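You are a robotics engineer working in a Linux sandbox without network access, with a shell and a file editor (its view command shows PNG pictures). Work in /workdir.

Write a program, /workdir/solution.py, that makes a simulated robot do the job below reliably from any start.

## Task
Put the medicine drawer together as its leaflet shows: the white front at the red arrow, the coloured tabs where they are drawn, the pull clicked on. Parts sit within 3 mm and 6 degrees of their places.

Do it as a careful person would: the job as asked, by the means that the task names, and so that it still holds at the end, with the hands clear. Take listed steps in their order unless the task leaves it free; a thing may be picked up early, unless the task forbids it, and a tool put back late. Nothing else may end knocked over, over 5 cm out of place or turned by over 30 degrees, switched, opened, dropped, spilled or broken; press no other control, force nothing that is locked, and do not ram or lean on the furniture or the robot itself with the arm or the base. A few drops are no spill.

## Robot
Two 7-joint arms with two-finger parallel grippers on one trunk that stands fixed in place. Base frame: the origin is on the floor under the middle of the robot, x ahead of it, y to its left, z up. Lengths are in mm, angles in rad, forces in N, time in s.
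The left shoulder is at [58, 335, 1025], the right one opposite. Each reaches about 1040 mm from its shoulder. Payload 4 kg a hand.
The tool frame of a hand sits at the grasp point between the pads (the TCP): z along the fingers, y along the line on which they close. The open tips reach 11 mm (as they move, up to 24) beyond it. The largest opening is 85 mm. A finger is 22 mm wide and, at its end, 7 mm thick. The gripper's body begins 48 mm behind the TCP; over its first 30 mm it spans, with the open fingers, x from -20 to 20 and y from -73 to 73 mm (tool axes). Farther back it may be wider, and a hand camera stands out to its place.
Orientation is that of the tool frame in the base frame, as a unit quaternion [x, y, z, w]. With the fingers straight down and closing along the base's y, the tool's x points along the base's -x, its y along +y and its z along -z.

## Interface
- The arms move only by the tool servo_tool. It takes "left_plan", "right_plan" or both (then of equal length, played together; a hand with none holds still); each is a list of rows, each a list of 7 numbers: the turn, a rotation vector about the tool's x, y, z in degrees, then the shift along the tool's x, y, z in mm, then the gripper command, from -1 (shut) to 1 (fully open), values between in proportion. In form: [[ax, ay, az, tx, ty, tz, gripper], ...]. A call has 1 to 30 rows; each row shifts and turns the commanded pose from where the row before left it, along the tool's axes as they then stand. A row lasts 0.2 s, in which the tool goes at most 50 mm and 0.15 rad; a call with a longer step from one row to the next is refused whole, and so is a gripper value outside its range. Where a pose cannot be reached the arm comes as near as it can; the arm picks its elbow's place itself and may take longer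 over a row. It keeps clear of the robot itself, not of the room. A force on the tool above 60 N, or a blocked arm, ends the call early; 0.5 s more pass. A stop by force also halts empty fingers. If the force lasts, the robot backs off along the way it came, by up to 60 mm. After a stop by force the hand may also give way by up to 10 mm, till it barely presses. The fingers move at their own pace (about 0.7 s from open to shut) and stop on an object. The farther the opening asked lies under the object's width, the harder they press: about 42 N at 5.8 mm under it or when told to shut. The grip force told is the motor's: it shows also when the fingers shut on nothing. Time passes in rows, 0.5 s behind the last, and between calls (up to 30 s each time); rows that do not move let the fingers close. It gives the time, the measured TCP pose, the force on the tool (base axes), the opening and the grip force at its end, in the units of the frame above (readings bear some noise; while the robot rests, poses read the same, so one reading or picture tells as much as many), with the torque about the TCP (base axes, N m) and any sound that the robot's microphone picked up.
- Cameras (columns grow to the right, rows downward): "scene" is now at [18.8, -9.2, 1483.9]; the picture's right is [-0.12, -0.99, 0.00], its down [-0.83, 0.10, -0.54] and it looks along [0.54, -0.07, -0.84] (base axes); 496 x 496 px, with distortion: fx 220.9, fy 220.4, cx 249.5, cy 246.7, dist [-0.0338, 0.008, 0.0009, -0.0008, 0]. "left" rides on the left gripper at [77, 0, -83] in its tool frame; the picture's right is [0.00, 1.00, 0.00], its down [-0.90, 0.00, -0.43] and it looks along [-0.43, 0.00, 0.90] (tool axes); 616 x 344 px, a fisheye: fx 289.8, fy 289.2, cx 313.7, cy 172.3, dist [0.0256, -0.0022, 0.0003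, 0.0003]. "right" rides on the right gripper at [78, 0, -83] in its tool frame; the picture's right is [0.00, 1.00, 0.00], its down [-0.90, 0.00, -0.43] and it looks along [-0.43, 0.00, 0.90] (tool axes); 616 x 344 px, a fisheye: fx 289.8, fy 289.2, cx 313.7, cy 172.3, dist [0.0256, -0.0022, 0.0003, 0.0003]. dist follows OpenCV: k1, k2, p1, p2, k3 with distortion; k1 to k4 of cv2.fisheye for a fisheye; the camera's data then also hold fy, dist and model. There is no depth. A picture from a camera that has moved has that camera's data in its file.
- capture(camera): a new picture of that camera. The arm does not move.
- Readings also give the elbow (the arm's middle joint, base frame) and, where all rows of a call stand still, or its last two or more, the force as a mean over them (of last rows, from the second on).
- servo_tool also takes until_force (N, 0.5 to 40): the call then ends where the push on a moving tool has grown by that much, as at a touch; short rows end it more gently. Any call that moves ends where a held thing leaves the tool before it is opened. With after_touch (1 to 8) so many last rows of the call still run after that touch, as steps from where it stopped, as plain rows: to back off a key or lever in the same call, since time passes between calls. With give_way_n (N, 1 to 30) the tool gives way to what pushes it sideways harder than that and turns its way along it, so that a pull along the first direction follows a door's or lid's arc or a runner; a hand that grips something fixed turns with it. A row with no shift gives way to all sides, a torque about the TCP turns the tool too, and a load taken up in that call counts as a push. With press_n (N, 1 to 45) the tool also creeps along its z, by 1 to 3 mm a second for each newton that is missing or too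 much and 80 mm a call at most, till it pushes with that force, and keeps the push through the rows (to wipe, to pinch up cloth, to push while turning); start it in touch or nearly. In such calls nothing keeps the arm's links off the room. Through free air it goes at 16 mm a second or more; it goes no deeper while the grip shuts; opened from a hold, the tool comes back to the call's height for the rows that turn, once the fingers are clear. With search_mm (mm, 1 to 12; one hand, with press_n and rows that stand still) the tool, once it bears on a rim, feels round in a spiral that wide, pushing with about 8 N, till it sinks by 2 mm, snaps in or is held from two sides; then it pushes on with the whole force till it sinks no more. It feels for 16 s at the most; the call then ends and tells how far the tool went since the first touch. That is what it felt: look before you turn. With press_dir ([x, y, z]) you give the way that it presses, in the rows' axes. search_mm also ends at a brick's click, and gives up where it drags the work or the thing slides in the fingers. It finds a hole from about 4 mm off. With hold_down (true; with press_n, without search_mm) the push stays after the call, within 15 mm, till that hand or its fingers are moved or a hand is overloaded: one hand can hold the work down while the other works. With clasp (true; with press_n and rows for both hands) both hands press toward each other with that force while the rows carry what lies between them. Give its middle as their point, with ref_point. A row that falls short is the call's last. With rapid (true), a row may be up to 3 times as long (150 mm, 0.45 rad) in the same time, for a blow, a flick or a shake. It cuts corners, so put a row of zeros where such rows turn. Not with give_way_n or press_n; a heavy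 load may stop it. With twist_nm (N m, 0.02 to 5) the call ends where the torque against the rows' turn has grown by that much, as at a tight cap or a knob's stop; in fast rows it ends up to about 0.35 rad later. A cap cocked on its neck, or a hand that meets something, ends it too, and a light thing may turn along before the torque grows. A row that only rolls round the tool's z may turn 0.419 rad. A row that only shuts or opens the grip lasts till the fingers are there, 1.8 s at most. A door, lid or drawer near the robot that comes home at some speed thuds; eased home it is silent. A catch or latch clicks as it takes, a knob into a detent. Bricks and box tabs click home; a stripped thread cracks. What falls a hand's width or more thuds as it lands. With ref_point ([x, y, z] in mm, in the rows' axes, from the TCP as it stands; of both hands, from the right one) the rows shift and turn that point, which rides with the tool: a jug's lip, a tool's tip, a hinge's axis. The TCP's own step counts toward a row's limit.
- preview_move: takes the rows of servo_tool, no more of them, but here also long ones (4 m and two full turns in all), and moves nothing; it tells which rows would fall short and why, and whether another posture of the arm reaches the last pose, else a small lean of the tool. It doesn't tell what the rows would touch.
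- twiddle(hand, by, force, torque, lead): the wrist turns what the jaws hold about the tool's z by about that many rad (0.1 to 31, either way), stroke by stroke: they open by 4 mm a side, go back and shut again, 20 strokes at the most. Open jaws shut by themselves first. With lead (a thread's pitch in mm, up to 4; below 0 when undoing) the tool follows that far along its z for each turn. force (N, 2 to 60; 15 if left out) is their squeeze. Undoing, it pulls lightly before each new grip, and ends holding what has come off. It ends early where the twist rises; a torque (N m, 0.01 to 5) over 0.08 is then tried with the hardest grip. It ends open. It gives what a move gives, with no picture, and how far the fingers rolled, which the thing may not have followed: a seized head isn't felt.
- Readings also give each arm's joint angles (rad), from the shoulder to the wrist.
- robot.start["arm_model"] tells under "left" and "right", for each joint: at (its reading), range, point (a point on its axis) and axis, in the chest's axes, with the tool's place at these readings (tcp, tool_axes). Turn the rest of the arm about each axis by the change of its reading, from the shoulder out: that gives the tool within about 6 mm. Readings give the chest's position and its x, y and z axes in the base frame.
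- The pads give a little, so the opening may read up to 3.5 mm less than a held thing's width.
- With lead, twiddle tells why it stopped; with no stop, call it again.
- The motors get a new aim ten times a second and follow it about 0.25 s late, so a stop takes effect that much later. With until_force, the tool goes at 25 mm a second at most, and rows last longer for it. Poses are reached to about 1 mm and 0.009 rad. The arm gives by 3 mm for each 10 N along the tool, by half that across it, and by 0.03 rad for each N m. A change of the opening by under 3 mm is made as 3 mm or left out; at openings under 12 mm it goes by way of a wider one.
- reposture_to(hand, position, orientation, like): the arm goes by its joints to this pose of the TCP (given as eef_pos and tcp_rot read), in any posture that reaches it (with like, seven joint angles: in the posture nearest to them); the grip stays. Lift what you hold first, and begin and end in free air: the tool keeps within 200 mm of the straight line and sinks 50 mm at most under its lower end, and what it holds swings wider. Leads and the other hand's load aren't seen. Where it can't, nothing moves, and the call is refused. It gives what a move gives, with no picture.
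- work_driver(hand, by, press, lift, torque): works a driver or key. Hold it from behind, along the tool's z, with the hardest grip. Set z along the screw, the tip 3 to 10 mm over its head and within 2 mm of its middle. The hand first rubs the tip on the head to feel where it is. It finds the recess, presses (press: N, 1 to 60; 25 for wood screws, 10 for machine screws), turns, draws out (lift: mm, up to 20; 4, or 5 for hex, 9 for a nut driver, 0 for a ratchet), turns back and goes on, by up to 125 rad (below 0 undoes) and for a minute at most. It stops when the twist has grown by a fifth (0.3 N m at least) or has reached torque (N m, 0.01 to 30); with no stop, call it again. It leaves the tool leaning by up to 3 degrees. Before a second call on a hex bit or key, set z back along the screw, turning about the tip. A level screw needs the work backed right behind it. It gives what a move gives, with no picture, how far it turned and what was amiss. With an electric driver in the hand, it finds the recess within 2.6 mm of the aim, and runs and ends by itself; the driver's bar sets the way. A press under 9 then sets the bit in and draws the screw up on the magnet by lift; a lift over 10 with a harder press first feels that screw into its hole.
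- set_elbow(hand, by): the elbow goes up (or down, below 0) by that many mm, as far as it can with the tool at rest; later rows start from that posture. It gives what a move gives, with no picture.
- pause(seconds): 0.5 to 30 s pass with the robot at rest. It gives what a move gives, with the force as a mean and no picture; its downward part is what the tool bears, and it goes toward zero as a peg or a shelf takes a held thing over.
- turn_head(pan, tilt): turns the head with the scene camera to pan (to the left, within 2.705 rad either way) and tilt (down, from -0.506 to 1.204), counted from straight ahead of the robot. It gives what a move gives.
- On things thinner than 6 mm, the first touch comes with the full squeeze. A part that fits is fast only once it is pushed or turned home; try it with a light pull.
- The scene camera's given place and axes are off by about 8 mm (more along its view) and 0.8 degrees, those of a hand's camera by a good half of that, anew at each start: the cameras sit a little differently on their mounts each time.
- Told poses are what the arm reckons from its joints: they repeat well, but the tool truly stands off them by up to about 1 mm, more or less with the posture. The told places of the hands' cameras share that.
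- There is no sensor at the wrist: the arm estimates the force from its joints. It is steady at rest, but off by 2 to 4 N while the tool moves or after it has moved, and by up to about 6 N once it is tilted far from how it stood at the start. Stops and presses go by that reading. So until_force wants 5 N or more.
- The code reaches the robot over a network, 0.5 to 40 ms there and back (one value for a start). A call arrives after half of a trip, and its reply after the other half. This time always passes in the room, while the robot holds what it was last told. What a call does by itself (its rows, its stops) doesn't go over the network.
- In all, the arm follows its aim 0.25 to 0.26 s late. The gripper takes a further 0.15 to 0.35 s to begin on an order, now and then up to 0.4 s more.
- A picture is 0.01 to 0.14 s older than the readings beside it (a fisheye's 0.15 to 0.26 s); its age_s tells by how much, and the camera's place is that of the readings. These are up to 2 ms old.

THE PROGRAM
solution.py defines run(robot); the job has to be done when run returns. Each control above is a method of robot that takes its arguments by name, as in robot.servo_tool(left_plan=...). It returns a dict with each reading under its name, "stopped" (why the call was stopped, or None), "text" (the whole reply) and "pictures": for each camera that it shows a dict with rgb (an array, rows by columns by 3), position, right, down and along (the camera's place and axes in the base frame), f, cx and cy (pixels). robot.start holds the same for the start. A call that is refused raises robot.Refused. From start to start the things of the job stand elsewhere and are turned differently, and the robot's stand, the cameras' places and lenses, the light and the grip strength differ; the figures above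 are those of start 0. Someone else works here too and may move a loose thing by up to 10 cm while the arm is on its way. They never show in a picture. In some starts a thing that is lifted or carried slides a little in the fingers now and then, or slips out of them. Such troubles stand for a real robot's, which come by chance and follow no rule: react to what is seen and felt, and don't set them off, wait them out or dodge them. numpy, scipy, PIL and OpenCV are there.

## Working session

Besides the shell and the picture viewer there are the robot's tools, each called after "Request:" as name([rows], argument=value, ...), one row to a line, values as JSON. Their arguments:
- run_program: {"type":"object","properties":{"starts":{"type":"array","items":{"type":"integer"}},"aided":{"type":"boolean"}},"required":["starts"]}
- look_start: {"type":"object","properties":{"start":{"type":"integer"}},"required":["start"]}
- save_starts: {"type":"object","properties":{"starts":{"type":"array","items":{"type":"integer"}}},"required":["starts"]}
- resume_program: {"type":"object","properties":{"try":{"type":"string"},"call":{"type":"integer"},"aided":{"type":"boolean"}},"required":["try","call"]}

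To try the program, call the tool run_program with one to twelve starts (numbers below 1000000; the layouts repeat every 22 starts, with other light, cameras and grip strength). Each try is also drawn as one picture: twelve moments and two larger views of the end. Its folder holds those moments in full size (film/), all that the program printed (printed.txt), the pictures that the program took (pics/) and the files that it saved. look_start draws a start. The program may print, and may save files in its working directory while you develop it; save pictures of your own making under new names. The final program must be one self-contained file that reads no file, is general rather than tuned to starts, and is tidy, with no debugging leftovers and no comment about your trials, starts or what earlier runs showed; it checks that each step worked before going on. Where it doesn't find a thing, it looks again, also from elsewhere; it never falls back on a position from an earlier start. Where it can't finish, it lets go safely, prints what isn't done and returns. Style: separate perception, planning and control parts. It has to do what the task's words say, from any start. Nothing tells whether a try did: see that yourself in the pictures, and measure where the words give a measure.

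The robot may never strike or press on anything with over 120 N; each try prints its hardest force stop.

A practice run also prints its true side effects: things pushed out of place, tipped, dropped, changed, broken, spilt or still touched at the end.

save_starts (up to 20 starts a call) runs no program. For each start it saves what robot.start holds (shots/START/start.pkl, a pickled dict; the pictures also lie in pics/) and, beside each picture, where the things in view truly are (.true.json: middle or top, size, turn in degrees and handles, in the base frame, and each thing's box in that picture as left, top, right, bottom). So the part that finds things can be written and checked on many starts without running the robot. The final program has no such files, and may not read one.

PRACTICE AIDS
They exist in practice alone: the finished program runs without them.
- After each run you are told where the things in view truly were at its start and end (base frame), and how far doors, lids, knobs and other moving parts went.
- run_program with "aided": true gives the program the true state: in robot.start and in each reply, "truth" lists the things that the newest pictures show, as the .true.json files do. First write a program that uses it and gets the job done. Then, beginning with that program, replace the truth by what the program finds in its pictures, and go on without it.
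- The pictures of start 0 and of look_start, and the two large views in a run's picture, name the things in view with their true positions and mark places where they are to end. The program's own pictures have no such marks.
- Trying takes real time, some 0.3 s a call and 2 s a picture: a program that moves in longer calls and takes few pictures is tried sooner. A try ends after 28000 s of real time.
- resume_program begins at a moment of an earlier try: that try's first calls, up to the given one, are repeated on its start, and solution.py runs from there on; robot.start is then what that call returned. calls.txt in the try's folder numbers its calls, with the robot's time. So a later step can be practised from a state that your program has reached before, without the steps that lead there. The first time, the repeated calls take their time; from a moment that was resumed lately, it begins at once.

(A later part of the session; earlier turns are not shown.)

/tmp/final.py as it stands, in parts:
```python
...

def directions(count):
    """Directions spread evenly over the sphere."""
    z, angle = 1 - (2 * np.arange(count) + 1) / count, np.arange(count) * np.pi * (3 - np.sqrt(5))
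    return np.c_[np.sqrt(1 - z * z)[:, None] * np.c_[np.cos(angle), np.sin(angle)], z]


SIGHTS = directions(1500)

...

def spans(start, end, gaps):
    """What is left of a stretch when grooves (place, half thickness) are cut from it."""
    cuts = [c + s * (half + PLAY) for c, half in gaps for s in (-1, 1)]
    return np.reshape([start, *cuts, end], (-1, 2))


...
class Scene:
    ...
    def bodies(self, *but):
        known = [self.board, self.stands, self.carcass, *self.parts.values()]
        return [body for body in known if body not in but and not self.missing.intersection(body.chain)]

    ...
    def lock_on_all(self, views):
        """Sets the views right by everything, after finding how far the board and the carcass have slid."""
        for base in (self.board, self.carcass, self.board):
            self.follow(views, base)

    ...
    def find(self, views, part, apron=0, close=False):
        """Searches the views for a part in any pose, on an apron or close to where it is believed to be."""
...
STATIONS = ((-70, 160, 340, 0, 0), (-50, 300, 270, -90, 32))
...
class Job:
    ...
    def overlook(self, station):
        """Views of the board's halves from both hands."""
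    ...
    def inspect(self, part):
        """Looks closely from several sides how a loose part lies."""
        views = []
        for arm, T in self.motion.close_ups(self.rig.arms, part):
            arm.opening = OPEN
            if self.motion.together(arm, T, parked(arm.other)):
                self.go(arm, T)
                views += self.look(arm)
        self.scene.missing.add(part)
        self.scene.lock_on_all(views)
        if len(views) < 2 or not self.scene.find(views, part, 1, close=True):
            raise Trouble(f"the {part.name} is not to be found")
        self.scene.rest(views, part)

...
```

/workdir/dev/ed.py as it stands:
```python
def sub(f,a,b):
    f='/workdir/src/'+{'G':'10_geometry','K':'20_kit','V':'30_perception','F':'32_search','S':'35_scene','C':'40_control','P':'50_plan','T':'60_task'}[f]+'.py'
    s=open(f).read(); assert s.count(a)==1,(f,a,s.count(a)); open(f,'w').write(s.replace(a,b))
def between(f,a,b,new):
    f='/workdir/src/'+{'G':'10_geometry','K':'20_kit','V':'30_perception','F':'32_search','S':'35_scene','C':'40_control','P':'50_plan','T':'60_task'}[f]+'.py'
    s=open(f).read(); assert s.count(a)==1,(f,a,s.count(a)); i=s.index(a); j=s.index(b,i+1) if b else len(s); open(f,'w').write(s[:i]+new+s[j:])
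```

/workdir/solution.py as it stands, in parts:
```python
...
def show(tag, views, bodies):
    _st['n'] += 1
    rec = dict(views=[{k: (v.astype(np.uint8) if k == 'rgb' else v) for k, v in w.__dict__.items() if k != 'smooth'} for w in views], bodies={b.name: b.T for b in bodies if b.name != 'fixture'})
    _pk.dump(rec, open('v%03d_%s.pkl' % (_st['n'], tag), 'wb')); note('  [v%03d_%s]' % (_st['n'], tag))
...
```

```bash
cd /workdir && sed -n 420,855p /tmp/final.py
```

```text
            {tab: astride(*drawn[tab.colour]) for tab in tabs},
            {pull: Place(front, pose((0, 0, 30.6)), 18, clicks=True)},
            {plate: Place(pull, pose((-8.75, 0, 4.2)), 21, aside=-4)}]


# ----------------------------------------------------------------------------
# Perception
# ----------------------------------------------------------------------------
class View:
    """A picture with its lens and its camera's pose."""

    def __init__(self, picture, name, mount=None, hands=()):
        self.name = name
        self.rgb = picture["rgb"].astype(np.float32)
        self.smooth = cv2.GaussianBlur(self.rgb, (0, 0), 0.7)
        axes = np.array([picture["right"], picture["down"], picture["along"]], float).T
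        self.told = pose(picture["position"], Rotation.from_matrix(axes).as_matrix())
        self.mount = np.eye(4) if mount is None else mount      # the camera's error on its hand
        self.error = np.eye(4)                                  # the arm's error at this pose
        self.focal = np.array([picture["f"], picture.get("fy", picture["f"])])
        self.centre = np.array([picture["cx"], picture["cy"]])
        self.dist = np.array(picture["dist"], float)
        self.fisheye = picture.get("model") == "fisheye"
        self.hands = list(hands)                                # (boxes, pose) that may hide things

    @property
    def T(self):
        return self.told @ self.mount @ self.error

    def pixels(self, local):
        """Pixels of points given in the camera's frame."""
        k = self.dist
        xy = local[..., :2]
        if self.fisheye:
            r = np.linalg.norm(xy, axis=-1, keepdims=True) + 1e-9
            t = np.arctan2(r, local[..., 2:])
            t2 = t * t
            xy = xy / r * t * (1 + t2 * (k[0] + t2 * (k[1] + t2 * (k[2] + t2 * k[3]))))
        else:
            xy = xy / np.maximum(local[..., 2:], 1.0)
            r2 = np.minimum((xy * xy).sum(-1, keepdims=True), 4.0)
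            tangent = k[[3, 2]]
            xy = (xy * (1 + r2 * (k[0] + r2 * (k[1] + r2 * k[4])))
                  + 2 * xy * (xy @ tangent)[..., None] + r2 * tangent)
        return xy * self.focal + self.centre

    def project(self, points):
        return self.pixels(carry(inverse(self.T), points))

    def inside(self, pixels, margin=5):
        size = np.array(self.rgb.shape[1::-1])
        return ((pixels > margin) & (pixels < size - 1 - margin)).all(-1)

    def sample(self, pixels, image=None):
        """Colours at an array of pixels with two leading axes."""
        pixels = pixels.astype(np.float32)
        return cv2.remap(self.smooth if image is None else image, pixels[..., 0], pixels[..., 1],
                         cv2.INTER_LINEAR, borderMode=cv2.BORDER_REPLICATE)

    def colours(self, points):
        return self.sample(self.project(points)[None])[0]

    def sees(self, points, bodies=()):
        """Which points lie in the picture and are not hidden by a hand or body."""
        eye = self.T[:3, 3]
        seen = self.inside(self.project(points)) & ((points - eye) @ self.T[:3, 2] > 10)
        seen[seen] = in_sight(eye, points[seen], self.hands + [body.thing for body in bodies])
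        return seen

    def reached(self, T):
        """The pose to command for a pose that this view shows, given the arm's error here."""
        return pose(carry(self.told @ self.mount @ inverse(self.T), T[:3, 3]), T[:3, :3])

    def rays(self):
        """The direction in which each pixel of a hand's fisheye looks."""
        rows, columns = np.indices(self.rgb.shape[:2])
        xy = (np.stack([columns, rows], axis=-1) - self.centre) / self.focal
        angles = np.linspace(0, 1.6, 200)
        spread = self.pixels(np.c_[np.sin(angles), 0 * angles, np.cos(angles)])[:, 0]
        angle = np.interp(length(xy), (spread - self.centre[0]) / self.focal[0], angles)[..., None]
        return np.concatenate([unit(xy) * np.sin(angle), np.cos(angle)], axis=-1) @ self.T[:3, :3].T

    def render(self, bodies):
        """For each pixel the distance to the nearest body and its index; -1 for a hand or nothing."""
        rays = self.rays().reshape(-1, 3)
        depth, label = np.full(len(rays), np.inf), np.full(len(rays), -1)
        things = [(i, *body.thing) for i, body in enumerate(bodies)] + [(-1, *hand) for hand in self.hands]
        for i, boxes, T in things:
            eye, local = carry(inverse(T), self.T[:3, 3]), rays @ T[:3, :3]
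            outline = np.array([[boxes[:, 0].min(0), boxes[:, 1].max(0)]])
            index = np.flatnonzero(cast(outline, eye, local) < depth)
            distance = cast(boxes, eye, local[index])
            nearer = distance < depth[index]
            depth[index[nearer]], label[index[nearer]] = distance[nearer], i
        return depth.reshape(self.rgb.shape[:2]), label.reshape(self.rgb.shape[:2])


class Edges:
    """The edge samples of one body that one view shows."""

    def __init__(self, view, body, bodies):
        self.view, self.body = view, body
        seen = view.sees(carry(body.T, body.shape.points), bodies)
        self.points, self.directions = body.shape.points[seen], body.shape.directions[seen]
        self.room = np.full(len(self.points), np.inf)           # pixels to the next edge beside it

    def keep(self, which):
        self.points, self.directions, self.room = self.points[which], self.directions[which], self.room[which]

    def locate(self):
        """Pixels of the samples, and the edges' normals there."""
        T = inverse(self.view.T) @ self.body.T
        pixels = self.view.pixels(carry(T, self.points))
        along = unit(self.view.pixels(carry(T, self.points + 0.5 * self.directions)) - pixels)
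        return pixels, np.c_[-along[:, 1], along[:, 0]]

    def profiles(self, reach):
        """How fast the colour changes across each edge, every half pixel up to reach."""
        pixels, normals = self.locate()
        offsets = np.arange(-reach - 1, reach + 1.01, 0.5)
        line = pixels[:, None] + offsets[:, None] * normals[:, None]
        along = 1.2 * np.c_[normals[:, 1], -normals[:, 0]][:, None]
        colour = sum(self.view.sample(line + s * along) for s in (-1, 0, 1)) / 3
        change = np.linalg.norm(colour[:, 2:] - colour[:, :-2], axis=2)
        return offsets[1:-1], change

    def match(self, reach):
        """Finds in the picture the edge that belongs to each sample."""
        pixels, self.normals = self.locate()
        offsets, change = self.profiles(reach)
        inner = change[:, 1:-1]
        peaks = (inner >= change[:, :-2]) & (inner > change[:, 2:])
        peaks &= np.abs(offsets[1:-1]) <= 0.55 * self.room[:, None]
        score = peaks * np.sqrt(inner) * np.exp(-(offsets[1:-1] / reach) ** 2)
        i, j = np.arange(len(pixels)), score.argmax(1) + 1
        a, b, c = change[i, j - 1], change[i, j], change[i, j + 1]
        found = score.max(1) > 0
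        self.offsets = np.where(found, offsets[j] + 0.25 * (a - c) / np.minimum(a - 2 * b + c, -1e-6), reach)
        self.targets = pixels + self.offsets[:, None] * self.normals
        self.weights = found * np.clip((b - 3) / 12, 0, 1)

    def slopes(self):
        """Misses in pixels, and their slopes by a step of the view, the body or one of its bases."""
        local = carry(inverse(self.view.T) @ self.body.T, self.points)
        pixels = self.view.pixels(local)
        g = np.stack([((self.view.pixels(local + 0.01 * e) - pixels) * self.normals).sum(1) / 0.01
                      for e in np.eye(3)], axis=1)
        slopes = {self.view: -np.c_[g, np.radians(np.cross(local, g))]}
        slopes[self.view.name] = slopes[self.view]
        for body in self.body.chain:
            T = inverse(body.T) @ self.view.T
            along = g @ T[:3, :3].T
            slopes[body] = np.c_[along, np.radians(np.cross(carry(T, local), along))]
        return ((pixels - self.targets) * self.normals).sum(1), slopes


def visible_edges(view, bodies, wanted=None):
    """Edges of the wanted bodies in a view, without those that blur into a nearer one."""
    sets = [e for e in (Edges(view, body, bodies) for body in bodies) if len(e.points)]
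    if not sets:
        return []
    pixels, normals = (np.vstack(v) for v in zip(*(e.locate() for e in sets)))
    depth = np.concatenate([np.linalg.norm(carry(e.body.T, e.points) - view.T[:3, 3], axis=1) for e in sets])
    pairs = cKDTree(pixels).query_pairs(8, output_type="ndarray")
    i, j = np.vstack([pairs, pairs[:, ::-1]]).T
    gap = np.abs(((pixels[i] - pixels[j]) * normals[i]).sum(1))
    beside = (gap > 0.4) & (np.abs((normals[i] * normals[j]).sum(1)) > 0.9)
    blurred = (gap < 2.2) & (depth[j] > depth[i] + 12)
    room = np.full(len(pixels), np.inf)
    np.minimum.at(room, i[beside & ~blurred], gap[beside & ~blurred])
    for e, own in zip(sets, np.split(room, np.cumsum([len(e.points) for e in sets]))):
        e.room = own
        e.keep(own > 2.2)
    return [e for e in sets if len(e.points) and (wanted is None or e.body in wanted)]


class Unknown:
    """A pose that a fit may change in place, held to its first value by a spread."""

    def __init__(self, T, spread):
        self.T, self.first = T, T.copy()
        self.stiffness = 1 / np.square(np.asarray(spread, float))


ARM_ERROR = (0.8, 0.8, 0.8, 0.2, 0.2, 0.2)
MOUNT_ERROR = (5, 5, 8, 0.6, 0.6, 0.6)
PIXEL_NOISE = 1.5


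def fit(views, bodies, free, reaches=(2.5, 2, 1.5), arm_error=ARM_ERROR, mounts=False, wanted=None):
    """Moves the free bodies {body: spread}, and the cameras by an arm_error, till the edges meet the pictures."""
    unknowns = {body: Unknown(body.local, spread) for body, spread in free.items()}
    for view in views if arm_error else ():
        unknowns[view] = Unknown(view.error, arm_error)
        unknowns[view].first = np.eye(4)
        if mounts:
            unknowns[view.name] = Unknown(view.mount, MOUNT_ERROR)
    column = {key: slice(6 * i, 6 * i + 6) for i, key in enumerate(unknowns)}
    size = 6 * len(unknowns)
    for reach in reaches:
        sets = [e for view in views for e in visible_edges(view, bodies, wanted)]
        for e in sets:
            e.match(reach)
        for scale in (reach / 2, reach / 3, reach / 4):
            H, g = np.zeros((size, size)), np.zeros(size)
            for key, unknown in unknowns.items():
                H[column[key], column[key]] = np.diag(unknown.stiffness)
                g[column[key]] = unknown.stiffness * difference(unknown.first, unknown.T)
            for e in sets:
                miss, slopes = e.slopes()
                J = np.zeros((len(miss), size))
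                for key, slope in slopes.items():
                    if key in column:
                        J[:, column[key]] = slope
                weight = e.weights / (1 + (miss / scale) ** 2) / PIXEL_NOISE ** 2
                H += J.T @ (J * weight[:, None])
                g += J.T @ (weight * miss)
            step = -np.linalg.solve(H, g)
            for key, unknown in unknowns.items():
                unknown.T[:] = unknown.T @ motion(step[column[key]])


def edge_votes(views, bodies, wanted):
    """For each visible edge sample of the wanted bodies, from 0 to 1, how well the pictures confirm it."""
    votes = [np.zeros(0)]
    for e in (e for view in views for e in visible_edges(view, bodies, wanted)):
        e.match(2)
        votes.append((np.abs(e.offsets) < 0.8) * e.weights)
    return np.concatenate(votes)


def share(votes):
    return votes.sum() / max(len(votes), 20)


def support(views, bodies, wanted):
    return share(edge_votes(views, bodies, wanted))


def nudge(mover, views, bodies, wanted, steps):
    """Gives a body or view that one of many small steps which puts the edges on most contrast."""
    score = np.zeros(len(steps))
    for e in (e for view in views for e in visible_edges(view, bodies, wanted)):
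        e.match(1)
        shifts = e.slopes()[1][mover] @ steps.T
        offsets, change = e.profiles(int(min(np.abs(shifts).max(), 60)) + 2)
        index = np.clip(np.rint((shifts - offsets[0]) * 2).astype(int), 0, len(offsets) - 1)
        score += np.take_along_axis(np.sqrt(np.minimum(change, 40)), index, axis=1).sum(0)
    reach = np.abs(steps).max(0) + 1e-9
    score *= 1 - 0.03 * np.square(steps / reach).sum(1)
    T = mover.error if isinstance(mover, View) else mover.local
    T[:] = T @ motion(steps[score.argmax()])


def plan_picture(view, frame, xs, ys):
    """The view's colours on a grid in the x-y plane of a frame, and where it shows them."""
    points = carry(frame, np.stack(np.meshgrid(xs, ys, [0.0], indexing="ij"), axis=-1)[:, :, 0])
    pixels = view.project(points)
    return view.sample(pixels), view.inside(pixels, 1)


def find_board(view):
    """The kit's rough pose from the head camera: a green board with a pale carcass on it."""
    cell, best = 6.0, (0.0, None)
    xs, ys = np.arange(-210, 190, cell), np.arange(-350, 350, cell)
    u, v = np.meshgrid(xs, ys, indexing="ij")
    template = ((np.abs(u + 10) < 160) & (np.abs(v) < 310)).astype(np.float32)
    template[(np.abs(u - 15) < 125) & (np.abs(v) < 82)] = 0
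    template[(u > -140) & (np.abs(v - 205) < 75)] *= 0.35
    template = (template - template.mean()) / (template.var() * template.size)
    wide_x, wide_y = np.arange(-500, 500, cell), np.arange(-900, 900, cell)
    for height in np.arange(630, 880, 30):
        for yaw in np.arange(-30, 31, 5):
            frame = pose((700, 0, height), turn(yaw * Z))
            colour, shown = plan_picture(view, frame, wide_x, wide_y)
            red, green, _ = np.moveaxis(colour + 1, -1, 0)
            greenness = (np.clip(np.log(green / red) / 0.3, 0, 1) * shown).astype(np.float32)
            scores = cv2.matchTemplate(greenness, template, cv2.TM_CCORR)
            i, j = np.unravel_index(scores.argmax(), scores.shape)
            if scores[i, j] > best[0]:
                best = scores[i, j], frame @ pose((wide_x[i] - xs[0], wide_y[j] - ys[0], 0))
    return best


TAB_SPOTS = list(itertools.product((-50, 0, 50), (-36, 36)))       # on the short dividers, beside the long one
TAB_HUES = {"red": (1, 0, 0), "yellow": (0, -1, 0), "blue": (-0.5, 0.5, 0)}


def read_plan(view, frame):
    """Where the leaflet's plan from above has the tabs, as {colour: (x, y)}, if the view shows that plan."""
    colour, shown = plan_picture(view, frame, np.arange(-280, 280, 0.7), np.arange(-170, 170, 0.7))
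    tint = tints(colour)
    warmth = tint[..., 0] - tint[..., 1]
    wood = ((warmth > np.median(warmth[shown]) + 0.22) & shown).astype(np.uint8)
    wood = cv2.morphologyEx(wood, cv2.MORPH_CLOSE, np.ones((7, 7)))
    signs = np.float32([(1, 1), (1, -1), (-1, -1), (-1, 1)])
    for contour in cv2.findContours(wood, cv2.RETR_EXTERNAL, cv2.CHAIN_APPROX_SIMPLE)[0]:
        corners = contour[(contour[:, 0] @ signs.T).argmax(0), 0].astype(np.float32)
        area = cv2.contourArea(contour)
        if area < 2500 or abs(cv2.contourArea(corners) / area - 1) > 0.12:
            continue
        to_picture = cv2.getPerspectiveTransform(signs * np.float32((112, -79)) + 140, corners)
        plan = cv2.warpPerspective(tint, to_picture, (280, 280), flags=cv2.WARP_INVERSE_MAP | cv2.INTER_LINEAR)
        plan = cv2.blur(plan - np.median(plan[80:200, 50:230], axis=(0, 1)), (5, 15))
        hues = np.array([(plan[134 + y:147 + y, 128 + x:153 + x] @ np.transpose([*TAB_HUES.values()])).max((0, 1))
                         for x, y in TAB_SPOTS])
        second, best = np.sort(hues, axis=0)[-2:]
        if plan[140, :50, 0].min() < -0.35 and (best > second + 0.2).all():     # the pull is at its front
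            return {name: TAB_SPOTS[i] for name, i in zip(TAB_HUES, hues.argmax(0))}
    return None


# Colours as log(red / green), log(blue / green) and log(brightness), each less the board's; then their spreads.
TINTS = {
    "green": ((0.0, 0.0, -0.1), (0.06, 0.035, 0.4)),
    "wood": ((0.49, -0.11, 0.35), (0.05, 0.055, 0.6)),
    "brown": ((0.55, -0.19, 0.1), (0.06, 0.09, 0.5)),
    "table": ((0.33, 0.17, 0.95), (0.035, 0.035, 0.3)),
    "white": ((0.34, 0.14, 0.9), (0.045, 0.045, 0.45)),
    "cream": ((0.36, 0.03, 0.85), (0.045, 0.045, 0.4)),
    "grey": ((0.30, 0.19, 0.45), (0.045, 0.05, 0.45)),
    "red": ((1.4, 0.11, 0.1), (0.25, 0.08, 0.45)),
    "yellow": ((0.52, -1.25, 0.45), (0.07, 0.28, 0.45)),
    "blue": ((-0.2, 0.7, 0.2), (0.12, 0.12, 0.45)),
    "teal": ((-0.68, 0.21, 0.1), (0.2, 0.05, 0.45)),
}


def tints(rgb):
    logs = np.log(rgb + 8)
    return np.stack([logs[..., 0] - logs[..., 1], logs[..., 2] - logs[..., 1], logs.mean(-1)], axis=-1)


def unlikeness(tint, colour):
    mean, spread = TINTS[colour]
    return np.minimum(np.square((tint - mean) / spread).sum(-1), 14).astype(np.float32)


class Evidence:
    """How much more each pixel of a view looks like a part than like what is known to be there."""

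    def __init__(self, view, part, others):
        self.view, self.shape = view, part.shape
        depth, label = view.render(others)
        colours = np.array([body.colour for body in others] + [""])[label]
        tint = tints(view.smooth)
        bare_board = (colours == ("table" if part.shape is BOARD else "green")) & (tint[..., 0] < -0.09)
        if bare_board.any():
            tint -= np.median(tint[bare_board], axis=0)
        known = np.full(label.shape, 14.0)
        for colour in set(colours.ravel()) - {""}:
            there = cv2.dilate((colours == colour).astype(np.uint8), np.ones((3, 3))) > 0
            known[there] = np.minimum(known[there], unlikeness(tint[there], colour))
        own = unlikeness(tint, part.colour)
        odds = np.clip((known - own) / 8, -1, 1) - 0.25 * (own > 12)
        self.odds = (np.maximum(odds, -1) * (label >= 0)).astype(np.float32)
        self.depth = np.where(label >= 0, depth, 0).astype(np.float32)
        self.blurred = functools.cache(lambda blur: cv2.GaussianBlur(self.odds, (0, 0), blur))

    def at(self, local, odds):
        """The odds at points in the camera's frame; 0 where they are out of view."""
        pixels = self.view.pixels(local)
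        shown = self.view.inside(pixels, 0) & (length(local) < self.view.sample(pixels, self.depth) + 3)
        return self.view.sample(pixels, odds) * shown

    def cover(self, poses, blur):
        """The odds summed over the part's outline, in square mm, roughly for each of many poses."""
        points, areas = self.shape.skin
        relative = (inverse(self.view.T) @ poses).astype(np.float32)
        sight = (unit(inverse(relative)[:, :3, 3] - self.shape.middle) @ SIGHTS.T).argmax(1)
        return (self.at(carry(relative, points), self.blurred(blur)) * areas[sight]).sum(1)

    def about(self, T):
        """The odds of the pixels in the part's outline at one pose, and of those around it."""
        pixels = self.view.project(carry(T, self.shape.points))
        low, high = np.maximum([pixels.min(0) - 10, pixels.max(0) + 11], 0).astype(int)
        crop = np.s_[low[1]:high[1], low[0]:high[0]]
        rays = self.view.rays()[crop].reshape(-1, 3) @ T[:3, :3]
        distance = cast(self.shape.boxes, carry(inverse(T), self.view.T[:3, 3]), rays)
        within, odds = distance < self.depth[crop].ravel() + 1.5, self.odds[crop].ravel()
        return odds[within], odds[~within]


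def overlap(evidence, T):
    """How well the part's outline at a pose and the pixels that look like it agree, from 0 to 1."""
    within, around = map(np.concatenate, zip(*(e.about(T) for e in evidence)))
    agreeing = np.maximum(within, 0).sum()
    return agreeing / (agreeing + np.maximum(-within, 0).sum() + around[around > 0.5].sum() + 20)


def likely_points(evidence, frame, low, high):
    """The points in a box of a frame where the views agree that the part is."""
    axes = [np.arange(a, b, 5.0) for a, b in zip(low, high)]
    points = carry(frame, np.stack(np.meshgrid(*axes), axis=-1).reshape(len(axes[1]), -1, 3))
    total = votes = 0
    for e in evidence:
        odds = e.at(carry(inverse(e.view.T), points), cv2.dilate(e.blurred(1.0), np.ones((3, 3))))
        total, votes = total + odds, votes + (odds > 0.3)
    return points[(total > 0.6) & (votes >= 2)], total[(total > 0.6) & (votes >= 2)]


def likely_poses(evidence, points, weights, obstacles, count=4):
    """The poses that cover most of the evidence, climbed to from random ones about the points."""
    shape, random = evidence[0].shape, np.random.default_rng(0)
    middle = pose(shape.middle)

    def score(centred, blur, solid=True):
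        poses = centred.reshape(-1, 4, 4) @ inverse(middle)
        cover = np.maximum(sum(e.cover(poses, blur) for e in evidence), 0) + 1
        sunk = np.maximum(-clearance(shape.boxes, poses, obstacles, 0.1) - 1.5, 0) if solid else 0
        return (cover * np.exp(-sunk / 8)).reshape(centred.shape[:-2])

    faces = Rotation.create_group("O").as_matrix()[random.integers(24, size=5000)]
    askew = random.normal(size=(5000, 3)) * random.choice([0, 10, 30], size=(5000, 1))
    R = turn(random.uniform(0, 360, (5000, 1)) * Z) @ turn(askew) @ faces
    chosen = random.choice(len(points), (5000, 2), p=weights ** 2 / (weights ** 2).sum())
    a, b = points[chosen[:, 0]], points[chosen[:, 1]]
    centred = pose(np.where(length(a - b)[:, None] < shape.size.max(), (a + b) / 2, a), R)
    centred = centred[np.argsort(-score(centred, 3.0, False))[:48]]
    for scale in np.geomspace(10, 1, 14):
        steps = random.normal(size=(len(centred), 30, 6)) * (random.random((len(centred), 30, 6)) < 0.5)
        steps *= scale * np.r_[np.full(3, 0.7), 60 / np.maximum(length(shape.size * (1 - np.eye(3))), 30)]
        steps[:, 0] = 0
        tried = centred[:, None] @ motion(steps.reshape(-1, 6)).reshape(len(centred), -1, 4, 4)
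        scores = score(tried, 2.0 if scale > 4 else 1.0)
        order = np.argsort(-scores.max(1))[:max(12, int(0.85 * len(centred)))]
        centred = tried[order, scores.argmax(1)[order]]
    alike, kept = [S @ F for S in shape.lookalikes for F in shape.symmetries], []
    for T in centred @ inverse(middle):
        if not any(near(K @ F @ middle, T @ middle, 6, 12) for K in kept for F in alike):
            kept.append(T)
    return kept[:count]


# Spreads of what a fit may change: shifts along, then turns about the body's x, y and z.
FLAT = 0.01
```

```bash
cd /workdir && grep -l "rows must be a list" runs/*/log.txt; cd dev && python3 - <<'EOF'
from ed import *
sub('K','''def spans(start, end, gaps):''','''def spans(start, end, grooves):''')
sub('K','''for c, half in gaps for s''','''for c, half in grooves for s''')
sub('G','''def directions(count):''','''def even_directions(count):''')
sub('G','''SIGHTS = directions(1500)''','''SIGHTS = even_directions(1500)''')
sub('T','''        self.scene.missing.add(part)
        self.scene.lock_on_all(views)
        show("close", views, self.scene.bodies() + [part])
        if len(views) < 2 or not self.scene.find(views, part, 1, close=True):
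''','''        if len(views) < 2:
            views += self.overlook(STATIONS[0])
        self.scene.missing.add(part)
        self.scene.lock_on_all(views)
        show("close", views, self.scene.bodies() + [part])
        if not self.scene.find(views, part, 1, close=True):
''')
EOF
cd ..; grep -n "directions(" src/*.py; python3 dev/final.py && python3 -c "import solution" && grep -n -E "note\(|show\(|checkpoint|restore|open\(|pickle" solution.py; sed -n '/^def run/,$p' solution.py; sed -n '/def travel/,/def look/p' solution.py; cp solution.py old/final_1.py
```

```text
runs/029_start5/log.txt
src/10_geometry.py:158:def even_directions(count):
src/10_geometry.py:164:SIGHTS = even_directions(1500)
2311 lines
def run(robot):
    job = Job(robot)
    try:
        job.survey()
        job.read_leaflet()
        job.assemble()
        print("The drawer is put together.")
    except Trouble as trouble:
        done = {part.name for part in job.done}
        print(f"Not finished: {trouble}. Not in place: {', '.join(name for name in PARTS if name not in done)}.")
    with contextlib.suppress(Trouble):
        job.park()
    def travel(self, paths, rest=0):
        """Moves the arms along their paths {arm: poses}; returns False if they are in each other's way."""
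        stopped = self.play({arm: arm.rows(path, rest) for arm, path in paths.items()})
        for arm, path in paths.items():
            if not stopped and not near(arm.T, path[-1], 3, 1.5) and near(arm.T, path[-1], 40, 20):
                stopped = arm.move(path[-1], step=15, rest=rest)
            if not near(arm.T, path[-1], 6, 3):
                if "would meet the other arm" in self.readings["text"]:
                    return False
                raise Trouble(f"the {arm.name} hand did not get to its place ({stopped or 'out of reach'})")
        return True

    def look(self, arm=None):
```

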